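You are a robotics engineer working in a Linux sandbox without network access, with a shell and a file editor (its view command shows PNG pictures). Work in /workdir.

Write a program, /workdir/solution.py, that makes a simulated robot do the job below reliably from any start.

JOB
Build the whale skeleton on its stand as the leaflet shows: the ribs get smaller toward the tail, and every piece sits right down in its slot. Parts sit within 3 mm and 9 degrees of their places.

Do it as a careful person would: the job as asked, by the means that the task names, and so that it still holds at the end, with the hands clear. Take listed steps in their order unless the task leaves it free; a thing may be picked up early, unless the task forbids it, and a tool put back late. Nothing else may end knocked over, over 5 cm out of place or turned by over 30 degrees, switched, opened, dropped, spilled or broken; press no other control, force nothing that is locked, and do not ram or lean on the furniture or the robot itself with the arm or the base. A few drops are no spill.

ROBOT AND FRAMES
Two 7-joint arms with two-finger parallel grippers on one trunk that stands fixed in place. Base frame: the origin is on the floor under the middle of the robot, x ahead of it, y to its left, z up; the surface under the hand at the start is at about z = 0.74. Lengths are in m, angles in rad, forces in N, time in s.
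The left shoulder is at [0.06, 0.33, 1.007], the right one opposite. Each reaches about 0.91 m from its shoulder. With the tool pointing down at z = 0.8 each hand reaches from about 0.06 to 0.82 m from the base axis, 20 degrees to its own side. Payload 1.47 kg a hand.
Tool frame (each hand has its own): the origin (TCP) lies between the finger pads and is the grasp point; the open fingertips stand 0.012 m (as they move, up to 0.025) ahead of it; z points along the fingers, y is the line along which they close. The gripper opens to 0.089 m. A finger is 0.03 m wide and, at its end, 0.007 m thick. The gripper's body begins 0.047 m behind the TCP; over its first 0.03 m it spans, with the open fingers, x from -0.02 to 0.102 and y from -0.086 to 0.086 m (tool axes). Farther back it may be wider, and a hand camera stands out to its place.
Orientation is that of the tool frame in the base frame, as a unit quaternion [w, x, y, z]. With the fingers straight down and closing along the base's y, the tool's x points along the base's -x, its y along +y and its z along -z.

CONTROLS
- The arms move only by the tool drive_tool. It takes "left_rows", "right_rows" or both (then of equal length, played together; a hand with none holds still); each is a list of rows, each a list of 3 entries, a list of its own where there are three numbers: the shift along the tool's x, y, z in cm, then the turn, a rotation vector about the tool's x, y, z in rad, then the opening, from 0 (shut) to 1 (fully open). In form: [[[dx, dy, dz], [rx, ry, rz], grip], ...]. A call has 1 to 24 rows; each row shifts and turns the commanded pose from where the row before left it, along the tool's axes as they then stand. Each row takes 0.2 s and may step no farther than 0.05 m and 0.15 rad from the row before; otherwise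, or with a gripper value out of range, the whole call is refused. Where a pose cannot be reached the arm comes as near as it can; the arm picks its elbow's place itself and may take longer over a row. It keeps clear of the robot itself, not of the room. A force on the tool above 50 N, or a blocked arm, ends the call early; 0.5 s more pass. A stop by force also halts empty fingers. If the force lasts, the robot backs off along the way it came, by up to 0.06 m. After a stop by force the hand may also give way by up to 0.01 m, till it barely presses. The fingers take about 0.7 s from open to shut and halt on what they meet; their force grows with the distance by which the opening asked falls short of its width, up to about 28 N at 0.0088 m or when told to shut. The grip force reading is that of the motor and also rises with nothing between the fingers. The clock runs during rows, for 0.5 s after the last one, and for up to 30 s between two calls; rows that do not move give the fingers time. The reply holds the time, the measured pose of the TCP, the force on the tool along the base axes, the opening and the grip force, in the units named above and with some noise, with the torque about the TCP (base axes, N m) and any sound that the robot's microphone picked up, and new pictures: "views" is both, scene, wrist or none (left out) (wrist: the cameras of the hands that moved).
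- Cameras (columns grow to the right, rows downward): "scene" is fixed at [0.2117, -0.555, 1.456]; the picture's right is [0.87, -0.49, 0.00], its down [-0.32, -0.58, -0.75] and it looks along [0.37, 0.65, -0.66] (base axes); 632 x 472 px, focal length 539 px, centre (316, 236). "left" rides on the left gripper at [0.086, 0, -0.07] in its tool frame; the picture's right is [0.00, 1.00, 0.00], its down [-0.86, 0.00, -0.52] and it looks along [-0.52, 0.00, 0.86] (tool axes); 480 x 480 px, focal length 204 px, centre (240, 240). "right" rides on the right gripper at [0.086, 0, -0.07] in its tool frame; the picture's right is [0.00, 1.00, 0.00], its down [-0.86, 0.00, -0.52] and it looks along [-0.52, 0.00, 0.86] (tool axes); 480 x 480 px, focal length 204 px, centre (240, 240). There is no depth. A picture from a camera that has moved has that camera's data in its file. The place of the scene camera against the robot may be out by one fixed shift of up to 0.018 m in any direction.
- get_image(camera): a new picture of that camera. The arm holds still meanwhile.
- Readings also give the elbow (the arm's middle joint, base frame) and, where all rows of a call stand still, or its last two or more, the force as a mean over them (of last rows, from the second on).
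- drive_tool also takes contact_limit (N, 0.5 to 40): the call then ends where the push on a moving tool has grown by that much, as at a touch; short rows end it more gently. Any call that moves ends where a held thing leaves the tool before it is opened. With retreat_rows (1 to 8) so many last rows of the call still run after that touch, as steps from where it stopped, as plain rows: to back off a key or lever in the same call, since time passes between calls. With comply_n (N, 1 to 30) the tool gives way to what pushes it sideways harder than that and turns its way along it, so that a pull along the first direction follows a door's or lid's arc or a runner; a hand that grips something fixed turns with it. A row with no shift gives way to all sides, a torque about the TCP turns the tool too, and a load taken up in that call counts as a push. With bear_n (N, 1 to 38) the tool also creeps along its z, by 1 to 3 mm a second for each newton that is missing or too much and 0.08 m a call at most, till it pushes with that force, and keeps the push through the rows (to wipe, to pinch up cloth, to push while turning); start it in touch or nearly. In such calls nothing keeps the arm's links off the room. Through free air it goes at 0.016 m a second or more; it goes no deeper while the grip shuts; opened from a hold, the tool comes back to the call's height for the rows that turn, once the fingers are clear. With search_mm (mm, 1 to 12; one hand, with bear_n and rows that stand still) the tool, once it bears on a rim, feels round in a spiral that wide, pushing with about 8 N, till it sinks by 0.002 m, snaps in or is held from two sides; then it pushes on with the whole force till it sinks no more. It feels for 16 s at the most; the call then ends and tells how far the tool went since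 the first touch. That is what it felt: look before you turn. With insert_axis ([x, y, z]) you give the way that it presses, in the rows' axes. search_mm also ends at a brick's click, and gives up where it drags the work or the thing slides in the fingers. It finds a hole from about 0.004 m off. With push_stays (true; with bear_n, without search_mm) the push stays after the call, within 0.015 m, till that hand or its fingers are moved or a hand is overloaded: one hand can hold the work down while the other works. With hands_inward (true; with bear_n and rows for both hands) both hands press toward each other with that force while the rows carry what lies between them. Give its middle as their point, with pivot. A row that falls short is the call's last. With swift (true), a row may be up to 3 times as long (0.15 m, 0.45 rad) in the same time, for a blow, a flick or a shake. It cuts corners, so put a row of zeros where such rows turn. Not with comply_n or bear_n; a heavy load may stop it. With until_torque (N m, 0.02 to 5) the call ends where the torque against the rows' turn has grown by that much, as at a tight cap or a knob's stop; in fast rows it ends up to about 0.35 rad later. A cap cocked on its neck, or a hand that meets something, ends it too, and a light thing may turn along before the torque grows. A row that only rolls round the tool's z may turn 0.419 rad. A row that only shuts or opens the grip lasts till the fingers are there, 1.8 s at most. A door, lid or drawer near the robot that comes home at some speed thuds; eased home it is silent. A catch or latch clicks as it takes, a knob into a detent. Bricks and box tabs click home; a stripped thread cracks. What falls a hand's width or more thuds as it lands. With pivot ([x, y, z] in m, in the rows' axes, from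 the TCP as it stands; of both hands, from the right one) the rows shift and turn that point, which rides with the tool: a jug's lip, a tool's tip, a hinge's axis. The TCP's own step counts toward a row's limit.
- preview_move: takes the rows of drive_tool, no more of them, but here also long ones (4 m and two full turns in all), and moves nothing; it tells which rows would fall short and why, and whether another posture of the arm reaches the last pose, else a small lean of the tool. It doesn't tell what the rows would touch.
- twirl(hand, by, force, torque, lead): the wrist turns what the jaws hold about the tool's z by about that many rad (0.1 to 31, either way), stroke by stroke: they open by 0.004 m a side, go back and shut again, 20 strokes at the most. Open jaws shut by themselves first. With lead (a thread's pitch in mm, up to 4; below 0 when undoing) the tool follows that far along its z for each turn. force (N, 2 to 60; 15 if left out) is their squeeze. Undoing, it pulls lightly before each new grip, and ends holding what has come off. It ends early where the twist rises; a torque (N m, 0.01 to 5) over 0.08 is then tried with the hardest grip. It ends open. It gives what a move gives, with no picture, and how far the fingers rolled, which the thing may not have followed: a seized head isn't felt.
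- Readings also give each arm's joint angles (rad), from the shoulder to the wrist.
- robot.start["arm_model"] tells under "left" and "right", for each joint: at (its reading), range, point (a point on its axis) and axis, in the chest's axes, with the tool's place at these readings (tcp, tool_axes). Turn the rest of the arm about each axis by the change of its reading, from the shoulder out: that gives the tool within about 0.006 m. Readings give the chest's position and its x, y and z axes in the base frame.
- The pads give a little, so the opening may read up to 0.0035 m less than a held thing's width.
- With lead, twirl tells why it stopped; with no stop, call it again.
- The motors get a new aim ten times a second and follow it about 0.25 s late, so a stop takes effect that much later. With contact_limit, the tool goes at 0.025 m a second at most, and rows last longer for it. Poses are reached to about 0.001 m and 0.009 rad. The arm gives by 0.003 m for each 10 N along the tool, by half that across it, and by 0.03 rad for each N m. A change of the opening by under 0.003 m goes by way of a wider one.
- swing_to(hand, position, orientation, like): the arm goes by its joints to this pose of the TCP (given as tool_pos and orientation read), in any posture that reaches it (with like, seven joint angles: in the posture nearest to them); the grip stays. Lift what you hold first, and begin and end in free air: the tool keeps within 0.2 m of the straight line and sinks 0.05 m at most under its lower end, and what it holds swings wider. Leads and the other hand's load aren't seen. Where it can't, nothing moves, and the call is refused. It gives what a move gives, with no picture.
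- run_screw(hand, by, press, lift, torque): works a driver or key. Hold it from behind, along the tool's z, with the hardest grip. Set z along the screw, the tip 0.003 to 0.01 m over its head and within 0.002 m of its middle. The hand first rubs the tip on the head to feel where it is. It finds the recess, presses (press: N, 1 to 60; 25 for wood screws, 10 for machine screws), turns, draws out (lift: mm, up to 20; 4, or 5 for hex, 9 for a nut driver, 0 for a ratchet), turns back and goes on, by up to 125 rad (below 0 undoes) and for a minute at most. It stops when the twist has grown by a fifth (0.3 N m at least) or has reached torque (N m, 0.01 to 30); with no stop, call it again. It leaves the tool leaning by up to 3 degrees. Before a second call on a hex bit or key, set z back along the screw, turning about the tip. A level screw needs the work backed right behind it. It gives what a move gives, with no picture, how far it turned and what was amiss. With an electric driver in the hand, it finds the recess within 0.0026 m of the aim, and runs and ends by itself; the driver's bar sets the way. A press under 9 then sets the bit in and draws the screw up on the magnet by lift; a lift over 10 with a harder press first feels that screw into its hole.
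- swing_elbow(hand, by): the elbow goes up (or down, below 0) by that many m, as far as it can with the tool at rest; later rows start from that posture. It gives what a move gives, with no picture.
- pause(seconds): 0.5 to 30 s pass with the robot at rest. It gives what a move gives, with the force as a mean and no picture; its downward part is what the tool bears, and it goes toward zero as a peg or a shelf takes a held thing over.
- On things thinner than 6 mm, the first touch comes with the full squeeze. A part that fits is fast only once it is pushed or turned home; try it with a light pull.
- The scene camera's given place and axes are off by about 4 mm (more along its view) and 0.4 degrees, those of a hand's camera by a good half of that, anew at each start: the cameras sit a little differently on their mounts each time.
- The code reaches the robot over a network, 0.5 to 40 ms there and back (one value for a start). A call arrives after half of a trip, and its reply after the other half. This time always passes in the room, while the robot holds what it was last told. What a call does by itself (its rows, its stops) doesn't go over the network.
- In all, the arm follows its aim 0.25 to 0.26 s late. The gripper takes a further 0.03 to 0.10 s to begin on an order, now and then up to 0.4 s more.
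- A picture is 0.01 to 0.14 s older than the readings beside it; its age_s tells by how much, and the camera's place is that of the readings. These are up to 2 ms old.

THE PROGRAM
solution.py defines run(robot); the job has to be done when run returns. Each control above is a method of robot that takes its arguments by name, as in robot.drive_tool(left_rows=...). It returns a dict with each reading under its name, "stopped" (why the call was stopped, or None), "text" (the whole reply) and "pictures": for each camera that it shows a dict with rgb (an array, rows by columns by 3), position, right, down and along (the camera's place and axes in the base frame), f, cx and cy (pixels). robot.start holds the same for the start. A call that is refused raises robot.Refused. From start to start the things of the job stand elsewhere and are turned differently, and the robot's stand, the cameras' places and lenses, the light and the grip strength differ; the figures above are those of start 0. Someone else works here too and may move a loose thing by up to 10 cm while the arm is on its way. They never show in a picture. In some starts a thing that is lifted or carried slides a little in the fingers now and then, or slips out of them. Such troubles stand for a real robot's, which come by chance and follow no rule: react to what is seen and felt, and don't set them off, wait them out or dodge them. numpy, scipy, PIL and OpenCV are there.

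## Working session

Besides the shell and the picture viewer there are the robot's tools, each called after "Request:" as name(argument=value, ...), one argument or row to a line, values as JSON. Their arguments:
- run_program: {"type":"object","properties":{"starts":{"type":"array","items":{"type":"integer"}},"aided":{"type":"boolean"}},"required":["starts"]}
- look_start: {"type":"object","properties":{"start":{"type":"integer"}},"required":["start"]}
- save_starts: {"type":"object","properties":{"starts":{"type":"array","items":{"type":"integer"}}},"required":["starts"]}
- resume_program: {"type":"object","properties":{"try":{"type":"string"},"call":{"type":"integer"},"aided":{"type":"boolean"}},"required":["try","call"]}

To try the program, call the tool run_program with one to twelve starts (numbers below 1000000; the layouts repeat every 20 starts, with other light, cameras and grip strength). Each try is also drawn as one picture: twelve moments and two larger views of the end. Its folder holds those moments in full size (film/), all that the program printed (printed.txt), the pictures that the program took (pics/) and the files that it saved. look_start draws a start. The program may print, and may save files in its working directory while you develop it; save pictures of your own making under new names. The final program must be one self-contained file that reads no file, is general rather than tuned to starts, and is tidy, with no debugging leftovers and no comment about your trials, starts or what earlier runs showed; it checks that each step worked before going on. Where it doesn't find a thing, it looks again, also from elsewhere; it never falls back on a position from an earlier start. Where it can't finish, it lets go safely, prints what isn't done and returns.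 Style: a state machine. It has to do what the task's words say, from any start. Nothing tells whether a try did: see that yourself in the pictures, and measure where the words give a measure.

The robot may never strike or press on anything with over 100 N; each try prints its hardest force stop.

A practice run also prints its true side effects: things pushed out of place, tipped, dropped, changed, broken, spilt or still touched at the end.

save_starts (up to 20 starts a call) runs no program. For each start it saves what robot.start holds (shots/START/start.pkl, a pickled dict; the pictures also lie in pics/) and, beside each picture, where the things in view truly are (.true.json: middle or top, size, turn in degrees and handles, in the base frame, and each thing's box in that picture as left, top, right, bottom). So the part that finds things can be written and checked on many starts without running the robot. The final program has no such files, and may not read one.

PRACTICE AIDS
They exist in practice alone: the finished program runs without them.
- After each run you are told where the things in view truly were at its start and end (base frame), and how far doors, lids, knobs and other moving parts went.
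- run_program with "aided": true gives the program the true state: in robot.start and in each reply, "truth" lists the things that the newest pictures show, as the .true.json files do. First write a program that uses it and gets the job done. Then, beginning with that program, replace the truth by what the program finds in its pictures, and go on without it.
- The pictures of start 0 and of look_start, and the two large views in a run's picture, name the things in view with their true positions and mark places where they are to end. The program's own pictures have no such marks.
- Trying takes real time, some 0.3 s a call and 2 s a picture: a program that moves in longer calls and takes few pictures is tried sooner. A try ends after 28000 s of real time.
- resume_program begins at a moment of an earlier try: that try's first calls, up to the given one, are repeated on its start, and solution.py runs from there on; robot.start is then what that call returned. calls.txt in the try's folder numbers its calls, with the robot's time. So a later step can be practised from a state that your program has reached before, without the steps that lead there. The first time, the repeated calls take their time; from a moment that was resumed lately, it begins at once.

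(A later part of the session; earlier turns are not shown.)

View /workdir/tmp/a.png

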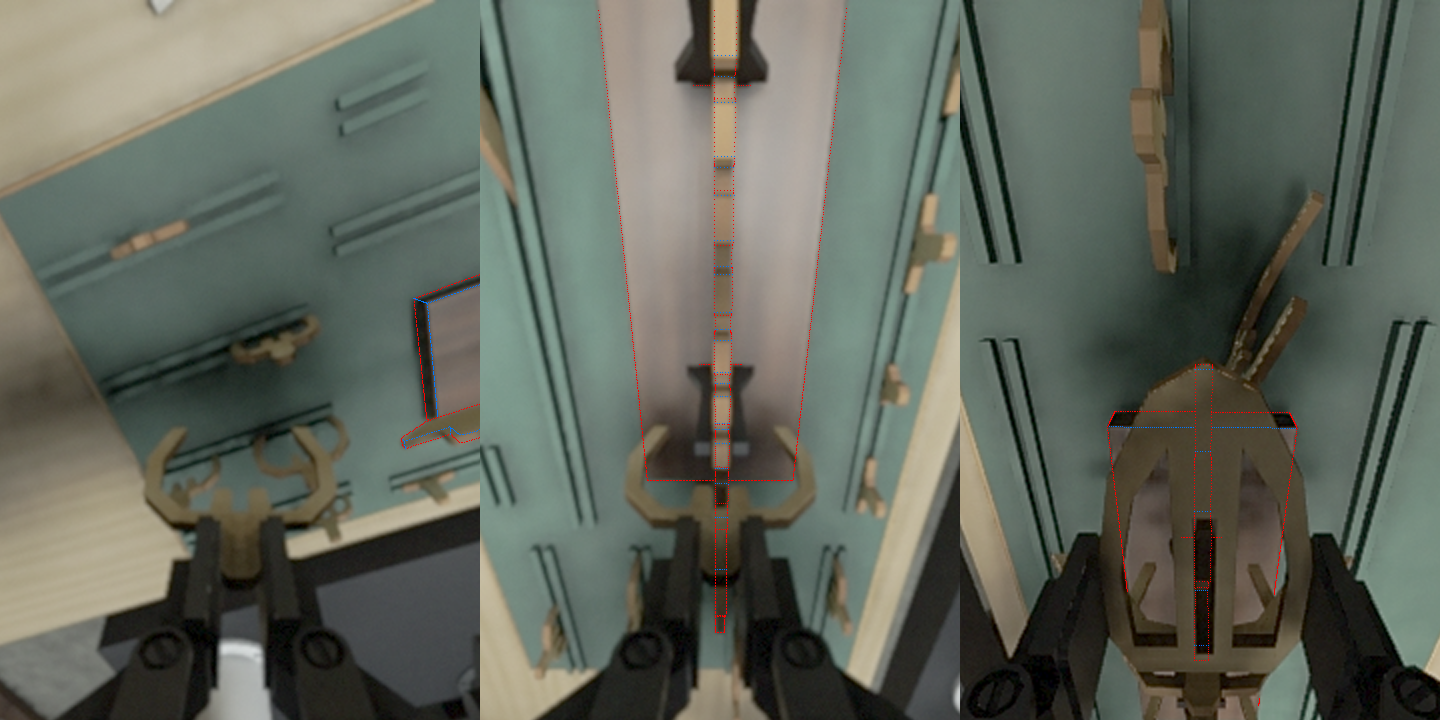

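```bash
cd /workdir; wc -l src/*.py dev/*.py; cat src/a_head.py src/b_geom.py src/c_kit.py
```

```text
   13 src/a_head.py
   68 src/b_geom.py
  232 src/c_kit.py
   46 src/d_hand.py
  145 src/e_arm.py
  183 src/f_plan.py
  122 src/g_view.py
  192 src/h_fit.py
  205 src/i_find.py
  104 dev/blind.py
   11 dev/exp1.py
   40 dev/exp2.py
   26 dev/kin0.py
   16 dev/layout.py
   72 dev/lib0.py
   68 dev/load.py
   21 dev/recorder.py
   13 dev/t_err.py
   22 dev/t_plan.py
 1599 total
"""Builds the whale skeleton on its stand.

Lengths are in mm, angles in degrees unless a name says otherwise, and poses are 4 x 4 matrices.
"""
import functools
import itertools

import cv2
import numpy as np
from scipy import ndimage
from scipy.spatial import cKDTree
from scipy.spatial.transform import Rotation


# ---------------------------------------------------------------- poses

UP = np.array([0.0, 0.0, 1.0])


def frame(origin=(0, 0, 0), axes=np.eye(3)):
    pose = np.eye(4)
    pose[:3, :3] = axes
    pose[:3, 3] = origin
    return pose


def shift(x=0.0, y=0.0, z=0.0):
    return frame((x, y, z))


def turn(axis, degrees):
    return frame(axes=Rotation.from_euler(axis, degrees, degrees=True).as_matrix())


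def invert(pose):
    return frame(-pose[:3, :3].T @ pose[:3, 3], pose[:3, :3].T)


def transform(pose, points):
    return points @ pose[:3, :3].T + pose[:3, 3]


def unit(vectors):
    return vectors / np.maximum(np.linalg.norm(vectors, axis=-1, keepdims=True), 1e-12)


def nudged(pose, step):
    """The pose shifted by step[:3] and turned by step[3:] (rad) along its own axes."""
    return pose @ frame(step[:3], Rotation.from_rotvec(step[3:]).as_matrix())


def offset(start, end):
    """The step that nudges start to end."""
    relative = invert(start) @ end
    return np.r_[relative[:3, 3], Rotation.from_matrix(relative[:3, :3]).as_rotvec()]


def apart(start, end):
    """Distance and angle between two poses."""
    step = offset(start, end)
    return np.linalg.norm(step[:3]), np.degrees(np.linalg.norm(step[3:]))


def raised(pose, height):
    return shift(z=height) @ pose


def subdivide(poses, length, angle):
    """The poses after the first, with more in between so that no step exceeds length or angle."""
    steps = []
    for start, end in zip(poses, poses[1:]):
        distance, degrees = apart(start, end)
        count = max(1, int(np.ceil(max(distance / length, degrees / angle) - 1e-6)))
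        steps += [nudged(start, offset(start, end) * k / count) for k in range(1, count + 1)]
    return steps


def pointing_down(position, yaw):
    """A tool pose with the fingers down and the camera toward the compass angle yaw."""
    return frame(position) @ turn('z', yaw) @ turn('x', 180)


# ---------------------------------------------------------------- the kit

def cross2(a, b):
    return a[..., 0] * b[..., 1] - a[..., 1] * b[..., 0]


def mirrored(half):
    return half + [(-x, y) for x, y in half[::-1] if x]


def rectangle(half_x, half_y, y=0.0):
    return [(-half_x, y - half_y), (half_x, y - half_y), (half_x, y + half_y), (-half_x, y + half_y)]


class Plate:
    """An outline in the x-y plane, with holes, drawn out along z."""

    def __init__(self, loops, bottom=-2.5, top=2.5):
        self.bottom, self.top = bottom, top
        loops = [np.array(loop, float) for loop in loops]
        loops = [loop if (cross2(loop, np.roll(loop, -1, 0)).sum() > 0) == (k == 0) else loop[::-1]
                 for k, loop in enumerate(loops)]
        self.loops = loops
        self.starts = np.vstack(loops)
        self.ends = np.vstack([np.roll(loop, -1, 0) for loop in loops])
        self.before = np.vstack([np.roll(loop, 1, 0) for loop in loops])

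    def edges(self):
        """Start and end of each edge, and the outward normals of the two faces that meet there."""
        def at(points, z):
            return np.c_[points, np.full(len(points), z)]

        side = np.cross(unit(at(self.ends - self.starts, 0)), UP)
        previous = np.cross(unit(at(self.starts - self.before, 0)), UP)
        up = np.tile(UP, (len(side), 1))
        return np.hstack([
            [at(self.starts, self.top), at(self.ends, self.top), up, side],
            [at(self.starts, self.bottom), at(self.ends, self.bottom), -up, side],
            [at(self.starts, self.bottom), at(self.starts, self.top), side, previous]])

    def covers(self, points):
        """Whether x-y points lie on the plate."""
        start, along = self.starts, self.ends - self.starts
        x, y = points[:, :1], points[:, 1:2]
        straddles = (start[:, 1] > y) != (self.ends[:, 1] > y)
        ahead = (along[:, 0] * (y - start[:, 1]) - (x - start[:, 0]) * along[:, 1]) * along[:, 1] > 0
        return (straddles & ahead).sum(axis=1) % 2 == 1

    def blocks(self, points, eye):
        """Whether the plate lies between the points and the eye."""
        sight = eye - points
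        sight[:, 2] = np.where(np.abs(sight[:, 2]) < 1e-6, 1e-6, sight[:, 2])
        enter, leave = np.sort((np.array([[self.bottom], [self.top]]) - points[:, 2]) / sight[:, 2], axis=0)
        enter, leave = np.maximum(enter, 0.4 / np.linalg.norm(sight, axis=1)), np.minimum(leave, 1)
        first = points[:, :2] + enter[:, None] * sight[:, :2]
        run = (leave - enter)[:, None] * sight[:, :2]
        near = ((leave > enter) & (np.minimum(first, first + run) < self.starts.max(axis=0)).all(axis=1)
                & (np.maximum(first, first + run) > self.starts.min(axis=0)).all(axis=1))
        first, run, along = first[near], run[near][:, None], self.ends - self.starts
        to_edge = self.starts - first[:, None]
        divisor = cross2(run, along) + 1e-12
        on_run, on_edge = cross2(to_edge, along) / divisor, cross2(to_edge, run) / divisor
        crosses = ((on_run > 0) & (on_run < 1) & (on_edge >= 0) & (on_edge <= 1)).any(axis=1)
        near[near] = crosses | self.covers(first)
        return near

    def rim(self, spacing):
        """Points along the outline, and the outward normals there."""
        along = self.ends - self.starts
        counts = np.ceil(np.linalg.norm(along, axis=1) / spacing).astype(int)
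        edge = np.repeat(np.arange(len(along)), counts)
        share = np.concatenate([np.arange(count) / count for count in counts])
        return self.starts[edge] + share[:, None] * along[edge], unit(along[edge, ::-1] * [1, -1])

    def inside(self, spacing):
        low, high = self.starts.min(axis=0) + spacing / 2, self.starts.max(axis=0)
        grid = np.mgrid[low[0]:high[0]:spacing, low[1]:high[1]:spacing].reshape(2, -1).T
        return grid[self.covers(grid)]

    def surface(self):
        outline = np.vstack([self.rim(3.0)[0], self.inside(5.0)])
        return np.vstack([np.c_[outline, np.full(len(outline), z)] for z in (self.bottom, self.top)])


class Hold:
    """Two opposite faces to pinch: a rectangle in the x-z plane of a frame whose y is the closing line.

    The frame's z is the way that the fingers best come from; aside is the best place for the
    rectangle's middle along the pads, toward the camera.
    """

    def __init__(self, middle, closing, approach, width, half_size, aside=0.0, cost=0.0):
        closing, approach = unit(np.array(closing, float)), np.array(approach, float)
        self.frame = frame(middle, np.array([np.cross(closing, approach), closing, approach]).T)
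        self.width, self.aside, self.cost = width, aside, cost
        x, z = half_size
        self.patch = np.mgrid[0.5 - x:x, 0:1, 0.5 - z:z].reshape(3, -1).T


class Kind:
    """One shape of piece. All are cut from 5 mm sheet; z is across the sheet."""

    def __init__(self, name, plates, holds=(), depth=0.0, reversible=True, colour='wood'):
        self.name, self.plates, self.holds = name, plates, holds
        self.depth = depth  # how far it goes down from the first possible touch to its seat
        self.colour = colour
        self.twins = [np.eye(4), turn('y', 180)] if reversible else [np.eye(4)]
        self.edges = np.hstack([plate.edges() for plate in plates])
        self.surface = np.vstack([plate.surface() for plate in plates])
        self.middle = np.append(plates[0].inside(1.0).mean(axis=0), 0)
        self.radius = np.linalg.norm(self.surface - self.middle, axis=1).max()


def cross_piece(name, wing, tab):
    """A piece that straddles the spine; its origin is the top of its notch."""
    half = [(2.8, 0), (2.8, -11.5), (4, -14), (9, -14)] + wing + [(6, 9), (6, tab - 4), (3, tab)]
    hold = Hold((0, (tab + 7) / 2, 0), (1, 0, 0), (0, -1, 0), 12, (2.5, (tab - 15) / 2), aside=8)
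    return Kind(name, [Plate([mirrored(half)])], [hold], depth=24)


def notch_place(number):
    """Where the floor of one of the spine's notches is, counted from the head."""
    along = 90 - 18 * number
    return along, back_height(along) - 10


def back_height(along):
    return 29.8 - 14 * (along / 126) ** 2


def spine_outline():
    """x runs toward the head from midway between the legs, y up from the underside."""
    outline = [(-185.5, -1), (-185.5, -7.4), (-175.3, -15), (-125, -15), (-72, 0)]
    for x in (-63, 63):
        outline += [(x + dx, y) for dx, y in mirrored([(4, 0), (2.8, 2.4), (2.8, 8)])[::-1]]
    outline += [(72.5, 0), (120, -15), (175, -15), (194.5, -5.5), (194.5, -1)]
    outline += [(143 + dx, y) for dx, y in mirrored([(25, -1), (25, 9.2), (23.2, 11), (10, 11), (10, 21.2), (8.2, 23)])]
    outline += [(106, -1), (101, back_height(101))]
    for number in range(13):
        x, floor = notch_place(number)
        front, rear = back_height(x + 4), back_height(x - 4)
        outline += [(x + 4, front), (x + 2.8, front - 2.4), (x + 2.8, floor),
                    (x - 2.8, floor), (x - 2.8, rear - 2.4), (x - 4, rear)]
    outline += [(-135, back_height(-135)), (-142.3, -1)]
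    return outline + [(-164 + dx, y) for dx, y in mirrored([(8, -1), (8, 6.2), (6.2, 8)])]


BASE_HEIGHT = 22.0
RAIL_HEIGHT = 10.0
BASE = Kind('base', [Plate([rectangle(50, 140), rectangle(12.3, 2.8, 63), rectangle(12.3, 2.8, -63)], -BASE_HEIGHT, 0)],
            colour='stained')
LEG = Kind('leg', [Plate([mirrored([(10.8, -12), (12, -10.8), (12, 0), (20, 0), (20, 4), (10, 37), (10, 103),
                                    (4, 103), (2.8, 100.6), (2.8, 91)])])],
           [Hold((0, 87, 0), (0, 0, 1), (0, -1, 0), 5, (10, 14)),
            Hold((0, 87, 0), (1, 0, 0), (0, -1, 0), 20, (2.5, 14), cost=1)], depth=12, colour='black')
SPINE = Kind('spine', [Plate([spine_outline()])],
             [Hold((x, 15, 0), (0, 0, 1), (0, -1, 0), 5, (16, 11), cost=abs(x - 6) / 40) for x in (6, -24, 36)]
             + [Hold((0, 15, 0), (0, 1, 0), (0, 0, z), 29.8, (14, 2.5), cost=1) for z in (1, -1)],
             depth=20, reversible=False)
LARGE_RIB = cross_piece('large rib', [(10.3, -0.4), (18.9, -0.9), (28.4, -14), (31, -37), (24.8, -66), (31, -66),
                                      (37, -37.3), (34.1, -11.6), (22.1, 5), (8, 6)], 30)
MEDIUM_RIB = cross_piece('medium rib', [(10.2, -0.4), (15.2, -0.8), (22.8, -9.3), (25, -27), (20, -50), (26, -50),
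                                        (31, -27.3), (28.5, -6.8), (18.3, 5), (8, 6)], 30)
SMALL_RIB = cross_piece('small rib', [(10.2, -0.4), (11.6, -1), (17.4, -5.4), (19, -17), (15.2, -34), (21.3, -34),
                                      (25, -17.5), (23, -1.3), (14.8, 5.1), (8, 6)], 30)
FLIPPERS = cross_piece('flipper piece', [(9.7, -7.2), (22, -10), (36, -30), (60, -50), (74, -50), (50, -16),
                                         (26, 2), (8, 5.6)], 26)
WIDE_BONE = cross_piece('wide tail bone', [(9.8, -6.2), (22, -4), (22, 1), (9.8, 3.1)], 32)
NARROW_BONE = cross_piece('narrow tail bone', [(9.8, -5), (12, -4), (12, 1), (10.6, 1.4)], 24)
FLUKE = Kind('fluke', [Plate([mirrored([(8, 18), (24, 8), (43, -12), (50, -28), (28, -20), (8, -20), (0, -14)]),
                              rectangle(2.8, 8.3)])],
             [Hold((side * 21.1, -2.3, 0), (side * 0.098, 0.995, 0), (0, 0, z), 37.8, (16, 2.5))
              for side in (1, -1) for z in (1, -1)], depth=9)
JAW_WINDOW = [(8, 44), (17, 30), (22, 6), (21, -22), (8, -22)]
JAW = Kind('jaw', [Plate([mirrored([(0, 62), (11, 56), (22, 36), (28, 8), (28, -18), (21, -34)]),
                          rectangle(2.8, 25.3), JAW_WINDOW, [(-x, y) for x, y in JAW_WINDOW]])],
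           [Hold((0, -5, 0), (1, 0, 0), (0, 0, z), 56, (13, 2.5), aside=-4) for z in (1, -1)], depth=24)
SKULL = Kind('skull', [Plate([mirrored([(0, 62), (7, 56), (16, 26), (19, 0), (27, -6), (27, -20), (12, -30)]),
                              rectangle(2.8, 10.3)]),
                       Plate([mirrored([(0, 28), (10, 14), (16, -12), (10, -28)]), rectangle(2.8, 10.3)], 2.5, 7.5)],
             [Hold((0, -13, 0), (1, 0, 0), (0, 0, -1), 54, (7, 2.5))], depth=12, reversible=False)
FLAT_KINDS = (FLUKE, JAW, SKULL)

# The base's frame has its origin in the middle of the top, with y toward the whale's head.
ACROSS = turn('x', 90)
ALONG = turn('z', 90) @ ACROSS


class Step:
    """A piece to set: its kind and its seat, on the base or on the spine."""

    def __init__(self, name, kind, seat):
        self.name, self.kind, self.seat = name, kind, seat
        self.on_spine = kind not in (LEG, SPINE)


def leaflet_steps():
    def in_notch(kind, number):
        return Step(f'{kind.name} in notch {number + 1}', kind,
                    invert(ALONG) @ shift(0, *notch_place(number)) @ ACROSS)

    def on_post(kind, along, height):
        return Step(kind.name, kind, invert(ALONG) @ shift(0, along, height + 2.5))

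    ribs = [LARGE_RIB] * 3 + [MEDIUM_RIB] * 2 + [SMALL_RIB] * 2
    bones = [WIDE_BONE] * 3 + [NARROW_BONE] * 2
    return ([Step('front leg', LEG, shift(y=63) @ ACROSS), Step('rear leg', LEG, shift(y=-63) @ ACROSS),
             Step('spine', SPINE, shift(z=83) @ ALONG)]
            + [in_notch(kind, number) for number, kind in enumerate(ribs, 1)] + [in_notch(FLIPPERS, 0)]
            + [in_notch(kind, number) for number, kind in enumerate(bones, 8)]
            + [on_post(FLUKE, -164, -1), on_post(JAW, 143, -1), on_post(SKULL, 143, 11)])


class Piece:
    """A thing on the mat, with its pose in the robot's frame as last seen."""

    def __init__(self, kind, pose):
        self.kind, self.pose = kind, pose
        self.step = None  # the step whose seat it sits in

    @property
    def middle(self):
        return transform(self.pose, self.kind.middle)



def rails_of(piece):
    """The two rails that a piece stands between."""
    low, high = piece.kind.surface.min(axis=0), piece.kind.surface.max(axis=0)
    strip = [rectangle(max(-low[0], high[0]) + 10, RAIL_HEIGHT / 2, low[1] + RAIL_HEIGHT / 2)]
    return Piece(Kind('rails', [Plate(strip, 3, 9), Plate(strip, -9, -3)], colour='mat'), piece.pose)
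```

```bash
cd /workdir; cat src/d_hand.py src/e_arm.py src/f_plan.py
```

```text
# ---------------------------------------------------------------- the hand's shape

CAMERA = frame((86, 0, -70), np.array([(0, 1, 0), (-0.8557, 0, -0.5174), (-0.5174, 0, 0.8557)]).T)
PAD_HALF_WIDTH = 16.0


def fingertip(opening):
    """How far the fingertips stand ahead of the tool's origin."""
    return -25.2 + np.sqrt(50 ** 2 - (opening / 2 - 11) ** 2)


def hand_boxes(inner, outer=None):
    """Low and high corners of boxes round the hand, as the fingers move between two openings."""
    outer = inner if outer is None else outer
    tip = fingertip(np.clip(22, inner, outer))
    near, far = inner / 2, outer / 2
    finger = [(-12.5, near, -17, 12.5, far + 7, tip), (-15, near, -17, 15, far + 7, tip - 1.2),
              (-16, near, -17, 16, far + 7, tip - 3), (-9, near, -17, 9, far + 13, tip - 9),
              (-15, near, -30, 15, far + 24, -17), (-15, near, -45, 15, min(far + 38, 86), -30),
              (-15, near, -85, 15, min(far + 50, 86), -45)]
    other = [(x0, -y1, z0, x1, -y0, z1) for x0, y0, z0, x1, y1, z1 in finger]
    body = [(-37, -55, -190, 37, 55, -42), (-55, -16, -115, -33, 16, -75), (33, -14, -130, 103, 14, -66),
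            (-70, -70, -300, 70, 70, -190)]
    return np.array(finger + other + body, float).reshape(-1, 2, 3)


def box_corners(boxes):
    picks = np.array(list(itertools.product((0, 1), repeat=3)))
    return boxes[:, picks, np.arange(3)]


def free_advance(tool, boxes, points, margin):
    """How far the hand can go on along its z before it comes within margin of a point."""
    local = transform(invert(tool), points)
    local = local[(np.abs(local[:, :2]) < 110).all(axis=1) & (local[:, 2] < 80)][:, None]
    within = ((local[..., :2] > boxes[:, 0, :2] - margin) & (local[..., :2] < boxes[:, 1, :2] + margin)).all(axis=2)
    within &= local[..., 2] > boxes[:, 0, 2]
    return (local[..., 2] - boxes[:, 1, 2] - margin)[within].min(initial=50.0)


def hand_touches(tool, boxes, points, margin):
    local = transform(invert(tool), points)
    local = local[(np.abs(local[:, :2]) < 110 + margin).all(axis=1) & (local[:, 2] < 26 + margin)][:, None]
    return ((local > boxes[:, 0] - margin) & (local < boxes[:, 1] + margin)).all(axis=2).any()


# ---------------------------------------------------------------- arms

class Chain:
    """The kinematics of one arm, for many postures at once."""

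    ELBOW_STRAIGHT = 0.47  # rad; the controller stretches the arm no farther
    JOINT_MARGIN = 0.08

    def __init__(self, start, side):
        model = start['arm_model'][side]
        self.chest = frame(np.array(start['chest position']) * 1000, np.array(start['chest axes']).T)
        self.rest = np.array(model['at'])
        self.points = np.array(model['point']) * 1000
        self.axes = unit(np.array(model['axis']))
        self.tool = frame(np.array(model['tcp']) * 1000, np.array(model['tool_axes']).T)
        self.low, self.high = (np.array(model['range']) + [self.JOINT_MARGIN, -self.JOINT_MARGIN]).T
        self.low[3] = self.ELBOW_STRAIGHT
        self.shoulder = transform(self.chest, self.points[0])

    def forward(self, postures):
        """Tool poses, and a point and the direction of each joint's axis."""
        count = len(postures)
        link = np.tile(self.chest, (count, 1, 1))
        points, axes = np.empty((2, count, 7, 3))
        for k, (point, axis) in enumerate(zip(self.points, self.axes)):
            points[:, k] = link[:, :3, :3] @ point + link[:, :3, 3]
            axes[:, k] = link[:, :3, :3] @ axis
            angle = (postures[:, k] - self.rest[k])[:, None, None]
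            cross = np.cross(np.eye(3), axis)
            joint = np.tile(np.eye(4), (count, 1, 1))
            joint[:, :3, :3] += np.sin(angle) * cross + (1 - np.cos(angle)) * (cross @ cross)
            joint[:, :3, 3] = point - joint[:, :3, :3] @ point
            link = link @ joint
        return link @ self.tool, points, axes

    def solve(self, poses):
        """Elbow-up postures for the poses, and which of them are reached."""
        poses = np.asarray(poses)
        wrist = poses[:, :3, 3] - 200 * poses[:, :3, 2] - self.shoulder
        postures = np.tile([0, 0.3, 0, 1.7, 0, 1.1, 0], (len(poses), 1))
        postures[:, 0] = np.arctan2(wrist[:, 1], wrist[:, 0]) * np.sign(self.axes[0, 2])
        for count in range(30):
            tool, points, axes = self.forward(postures)
            twist = Rotation.from_matrix(poses[:, :3, :3] @ tool[:, :3, :3].swapaxes(1, 2)).as_rotvec()
            if count == 0:
                postures[:, 6] = np.sum(twist * axes[:, 6], axis=1)
                continue
            error = np.c_[(poses[:, :3, 3] - tool[:, :3, 3]) / 300, twist, -0.05 * postures[:, 2] * (count < 24)]
            if count > 8 and np.abs(error[:, :6]).max() < 2e-4:
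                break
            jacobian = np.zeros((len(poses), 7, 7))
            jacobian[:, :3] = np.cross(axes, tool[:, None, :3, 3] - points).swapaxes(1, 2) / 300
            jacobian[:, 3:6] = axes.swapaxes(1, 2)
            jacobian[:, 6, 2] = 0.05
            normal = jacobian.swapaxes(1, 2) @ jacobian + 2e-4 * np.eye(7)
            step = np.linalg.solve(normal, jacobian.swapaxes(1, 2) @ error[..., None])[..., 0]
            postures += step / np.maximum(1, np.abs(step).max(axis=1, keepdims=True) / 0.4)
            postures[:, 6] = (postures[:, 6] + np.pi) % (2 * np.pi) - np.pi
            postures[:, :6] = np.clip(postures[:, :6], self.low[:6], self.high[:6])
        reached = (np.abs(error[:, :6]).max(axis=1) < 2e-3) & (np.abs(postures[:, 6]) < self.high[6])
        return postures, reached

    def can_follow(self, poses):
        """Whether the arm goes through all poses without a change of posture."""
        postures, reached = self.solve(poses)
        return reached.all() and np.abs(np.diff(postures, axis=0)).max(initial=0) < 1.0


class Setback(Exception):
    """A step did not work; the machine goes on in the state named."""

    def __init__(self, state, reason):
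        super().__init__(reason)
        self.state = state


class Arm:
    """One arm with its gripper and camera."""

    FULL_OPENING = 89.0
    MAX_ROWS = 24

    def __init__(self, robot, side):
        self.robot, self.side = robot, side
        self.chain = Chain(robot.start, side)
        self.mount = np.zeros(7)
        self.read(robot.start)
        self.aim = self.pose
        self.opening = self.FULL_OPENING

    def read(self, reply):
        w, x, y, z = reply[self.side + '_orientation']
        axes = Rotation.from_quat([x, y, z, w]).as_matrix()
        self.pose = frame(np.array(reply[self.side + '_tool_pos']) * 1000, axes)
        self.width = reply[self.side + '_gripper_width'] * 1000
        self.posture = np.array(reply[self.side + '_joint angles'])

    def drive(self, poses, **options):
        """One call with a row for each pose. Tells how it ended: done, touch, lost or blocked."""
        rows = []
        for start, end in zip([self.aim] + poses, poses):
            step = offset(start, end)
            rows.append([(step[:3] / 10).tolist(), step[3:].tolist(), self.opening / self.FULL_OPENING])
        reply = self.robot.drive_tool(**{self.side + '_rows': rows}, **options)
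        self.read(reply)
        stop = reply['stopped'] or ''
        if 'as much as was asked' in stop:
            line = [self.aim] + subdivide([self.aim] + poses, 0.2, 0.5)
            self.aim = min(line, key=lambda pose: sum(apart(pose, self.pose)))
            return 'touch'
        if not stop and 'out of reach' not in reply['text'] and max(apart(poses[-1], self.pose)) < 6:
            self.aim = poses[-1]
            return 'done'
        self.aim = self.pose
        return 'lost' if 'left the tool' in stop else 'blocked'

    def follow(self, poses, step=25, **options):
        """Goes through the poses in straight lines, by at most step a row."""
        rows = subdivide([self.aim] + list(poses), step, 7.5)
        rows.append(rows[-1])
        for first in range(0, len(rows), self.MAX_ROWS):
            ending = self.drive(rows[first:first + self.MAX_ROWS], **options)
            if ending != 'done':
                return ending
        return 'done'

    def set_opening(self, opening):
        self.opening = float(np.clip(opening, 0, self.FULL_OPENING))
        return self.drive([self.aim])

    def swing(self, pose):
        """Goes by the joints to the elbow-up posture for the pose, if the controller finds a way."""
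        x, y, z, w = Rotation.from_matrix(pose[:3, :3]).as_quat()
        posture = self.chain.solve([pose])[0][0]
        try:
            reply = self.robot.swing_to(hand=self.side, position=(pose[:3, 3] / 1000).tolist(),
                                        orientation=[w, x, y, z], like=posture.tolist())
        except self.robot.Refused:
            return False
        self.read(reply)
        arrived = not reply['stopped'] and max(apart(pose, self.pose)) < 8
        self.aim = pose if arrived else self.pose
        return arrived


# ---------------------------------------------------------------- room to move

class Space:
    """What the hands must keep clear of: points on things, the mat, and whatever stands round the mat."""

    def __init__(self, mat, half_size, points):
        self.mat, self.half_size, self.points = mat, half_size, points
        self.tree = cKDTree(points)
        self.open_side = unit(transform(invert(mat), np.zeros(3))[:2])

    def height_over_mat(self, points):
        return points[..., 2].min() - self.mat[2, 3]

    def strays(self, points):
        """Whether a point leaves a funnel that opens upward from the mat, except toward the robot."""
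        local = transform(invert(self.mat), points)
        beyond = np.abs(local[:, :2]) - self.half_size - 50 - 0.45 * local[:, 2:]
        return ((beyond > 0) & (np.sign(local[:, :2]) * self.open_side < 0.7)).any()

    def fits(self, tool, boxes, margin, held=None):
        """Whether there is room for the hand, and for the points of what it holds."""
        corners = transform(tool, box_corners(boxes).reshape(-1, 3))
        if self.height_over_mat(corners) < margin or self.strays(corners):
            return False
        if held is not None:
            points = transform(tool, held)
            if self.height_over_mat(points) < margin or self.tree.query(points, distance_upper_bound=margin)[0].min() < margin:
                return False
        return not hand_touches(tool, boxes, self.points, margin)

    def free_advance(self, tool, boxes, margin):
        corners = transform(tool, box_corners(boxes))
        to_mat = (self.height_over_mat(corners) - 0.8) / max(-tool[2, 2], 0.05)
        return min(to_mat, free_advance(tool, boxes, self.points, margin))


def lean(tool):
    return np.degrees(np.arccos(np.clip(-tool[2, 2], -1, 1)))


def lean_and_yaw(tool):
    """Splits a tool's orientation into a yaw about the vertical and a lean (rotation vector) after it."""
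    leaning = unit(np.cross(-UP, tool[:3, 2])) * np.radians(lean(tool))
    upright = Rotation.from_rotvec(-leaning).as_matrix() @ tool[:3, :3]
    return leaning, np.degrees(np.arctan2(upright[1, 0], upright[0, 0]))


def crossing(start, end, long_way):
    """Poses on the straight line between two, with the yaw going the short or the long way round."""
    (first_lean, first_yaw), (last_lean, last_yaw) = lean_and_yaw(start), lean_and_yaw(end)
    swing = (last_yaw - first_yaw + 180) % 360 - 180
    swing -= long_way * np.copysign(360, swing)
    line = end[:3, 3] - start[:3, 3]
    count = 2 + int(max(np.linalg.norm(line) / 20, abs(swing) / 7, np.linalg.norm(last_lean - first_lean) / 0.1))
    return [frame(start[:3, 3] + share * line,
                  Rotation.from_rotvec(first_lean + share * (last_lean - first_lean)).as_matrix())
            @ pointing_down((0, 0, 0), first_yaw + share * swing) for share in np.linspace(0, 1, count)]


def find_route(space, chain, start, end, opening, held=None):
    """The lowest free way from start to end, as up, across and down; None if there is none."""
    boxes = hand_boxes(opening)

    def over(pose, height, inward):
        rise = height - pose[2, 3]
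        toward_shoulder = unit((chain.shoulder - pose[:3, 3]) * [1, 1, 0])
        return frame(rise * UP + inward * min(1, rise / 60) * toward_shoulder) @ pose

    def is_free(poses, margin):
        return all(space.fits(pose, boxes, margin, held) for pose in poses)

    floor = max(start[2, 3], end[2, 3])
    for extra, inward in itertools.product((0, 15, 30, 50, 75, 105, 140, 180), (0, 45, 100)):
        first, last = over(start, floor + extra, inward), over(end, floor + extra, inward)
        up, down = subdivide([start, first], 12, 5), subdivide([end, last], 12, 5)[::-1]
        if not is_free([first, last], 8) or not is_free(up + down, 2):
            continue
        for long_way in (False, True):
            across = crossing(first, last, long_way)
            if chain.can_follow([start] + up + across + down + [end]):
                if is_free(across, 8):
                    return across + [end]
                break
    return None


# ---------------------------------------------------------------- grasps

LIFT = 20.0   # straight up, out of the rails
HOVER = 50.0  # back along the fingers, before a grasp
ABOVE = 8.0   # over the first possible touch, before a piece goes in
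EASE = 6.0    # how much wider than the piece the fingers open to let go


class Grasp:
    """A way to take a piece and to set it down: the tool's pose in the piece's frame, and the piece's goal."""

    def __init__(self, hold, tool, opening, goal, cost):
        self.width, self.tool, self.opening, self.goal, self.cost = hold.width, tool, opening, goal, cost
        self.arm = None


def list_grasps(space, piece, goals, depth):
    """All grasps that have room both where the piece is and at one of the goals, the best first."""
    grasps = []
    leans = (0, 15, -15, 30, -30, 45, -45, 60, -60, 75, -75, 90, -90)
    for hold, degrees, half_turn in itertools.product(piece.kind.holds, leans, (0, 180)):
        turned = hold.frame @ turn('y', degrees) @ turn('z', half_turn)
        if lean(piece.pose @ turned) > 70:
            continue
        patch = transform(invert(turned) @ hold.frame, hold.patch)
        squeezed = hand_boxes(hold.width + 1.5)
        releasing = hand_boxes(hold.width, hold.width + EASE)
        for aside, play in itertools.product(hold.aside + np.array([0, -4, 4, -8, -12, -16, -20]), (14, 7)):
            tool = turned @ shift(-aside, 0, -fingertip(hold.width))
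            opening = hold.width + play
            advance = min(patch[:, 2].max() + (6 if piece.kind in FLAT_KINDS else 0.5),
                          free_advance(tool, squeezed[:14], piece.kind.surface, 0.1) + 1.0,
                          free_advance(tool, squeezed[14:], piece.kind.surface, 3.0),
                          space.free_advance(piece.pose @ tool, hand_boxes(hold.width, opening), 1.5))
            for goal in goals:
                if lean(goal @ tool) > 95:
                    continue
                reach = min(advance, space.free_advance(goal @ tool, releasing, 1.0))
                area = np.sum((patch[:, 2] < reach) & (np.abs(patch[:, 0] + aside) < PAD_HALF_WIDTH - 1))
                if area < 14 or reach < patch[:, 2].min() + 2.5:
                    continue
                cost = (hold.cost + np.log(len(patch) / area) + abs(aside - hold.aside) / 20 + (14 - play) / 20
                        + (lean(piece.pose @ tool) / 50) ** 2 + (lean(goal @ tool) / 50) ** 2
                        + 0.05 * max(0, patch[:, 2].max() + 6 - reach))
                grasps.append(Grasp(hold, tool @ shift(z=reach), opening, goal, cost))
    return sorted(grasps, key=lambda grasp: grasp.cost)


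def choose_grasp(space, arms, piece, goals, depth):
    """The best grasp with which one arm can fetch the piece and bring it to a goal; None if there is none."""
    grasps = list_grasps(space, piece, goals, depth)
    if not grasps:
        return None
    options = []
    for arm in arms:
        takes = [piece.pose @ grasp.tool for grasp in grasps]
        puts = [grasp.goal @ grasp.tool for grasp in grasps]
        stations = takes + puts + [pose @ shift(z=-HOVER) for pose in takes] + [raised(pose, depth + 25) for pose in puts]
        postures, reached = arm.chain.solve(stations)
        postures = postures.reshape(4, len(grasps), 7)
        strain = 0.1 * np.abs(postures[0, :, 6] - postures[1, :, 6]) + 0.3 * np.maximum(0, 1.0 - postures[..., 3]).sum(axis=0)
        options += [(grasps[k].cost + strain[k], k, arm) for k in np.flatnonzero(reached.reshape(4, -1).all(axis=0))]
    for _, k, arm in sorted(options, key=lambda option: option[0])[:25]:
        grasp = grasps[k]
        take, put = piece.pose @ grasp.tool, grasp.goal @ grasp.tool
        boxes = hand_boxes(grasp.width, grasp.width + EASE)
        held = transform(invert(grasp.tool), piece.kind.surface[::3])
        if (all(space.fits(raised(put, height), boxes, 0.5) for height in np.arange(0, depth + 30, 8))
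                and find_route(space, arm.chain, raised(take, LIFT), raised(put, depth + ABOVE), grasp.width, held)):
            grasp.arm = arm
            return grasp
    return None


# ---------------------------------------------------------------- places to look from

CLEAR_SIGHT = np.array([-0.326, 0.0, 0.945])  # tool axes; the middle of what the fingers leave of the picture


def find_lookout(space, arm, eye, target, pitches=(0, -15, 15, -30, 30)):
    """A route to a tool pose that has the camera at eye and the target well in sight; None if there is none."""
    sight = unit(np.asarray(target, float) - eye)
    poses = [pointing_down(eye, yaw) @ turn('y', pitch) @ shift(*-CAMERA[:3, 3])
             for yaw in range(0, 360, 15) for pitch in pitches]
    postures, reached = arm.chain.solve(poses)
    aside = np.degrees(np.arccos(np.clip([sight @ pose[:3, :3] @ CLEAR_SIGHT for pose in poses], -1, 1)))
    costs = ((aside / 15) ** 2 + (np.array([lean(pose) for pose in poses]) / 20) ** 2
             + 0.25 * np.abs(postures[:, 6] - arm.posture[6]) + np.maximum(0, np.abs(postures[:, 6]) - 2.7))
    boxes = hand_boxes(arm.opening)
    usable = [k for k in np.argsort(costs) if reached[k] and aside[k] < 28 and space.fits(poses[k], boxes, 10)]
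    for k in usable[:4]:
        route = find_route(space, arm.chain, arm.aim, poses[k], arm.opening)
        if route:
            return route
    return None
```

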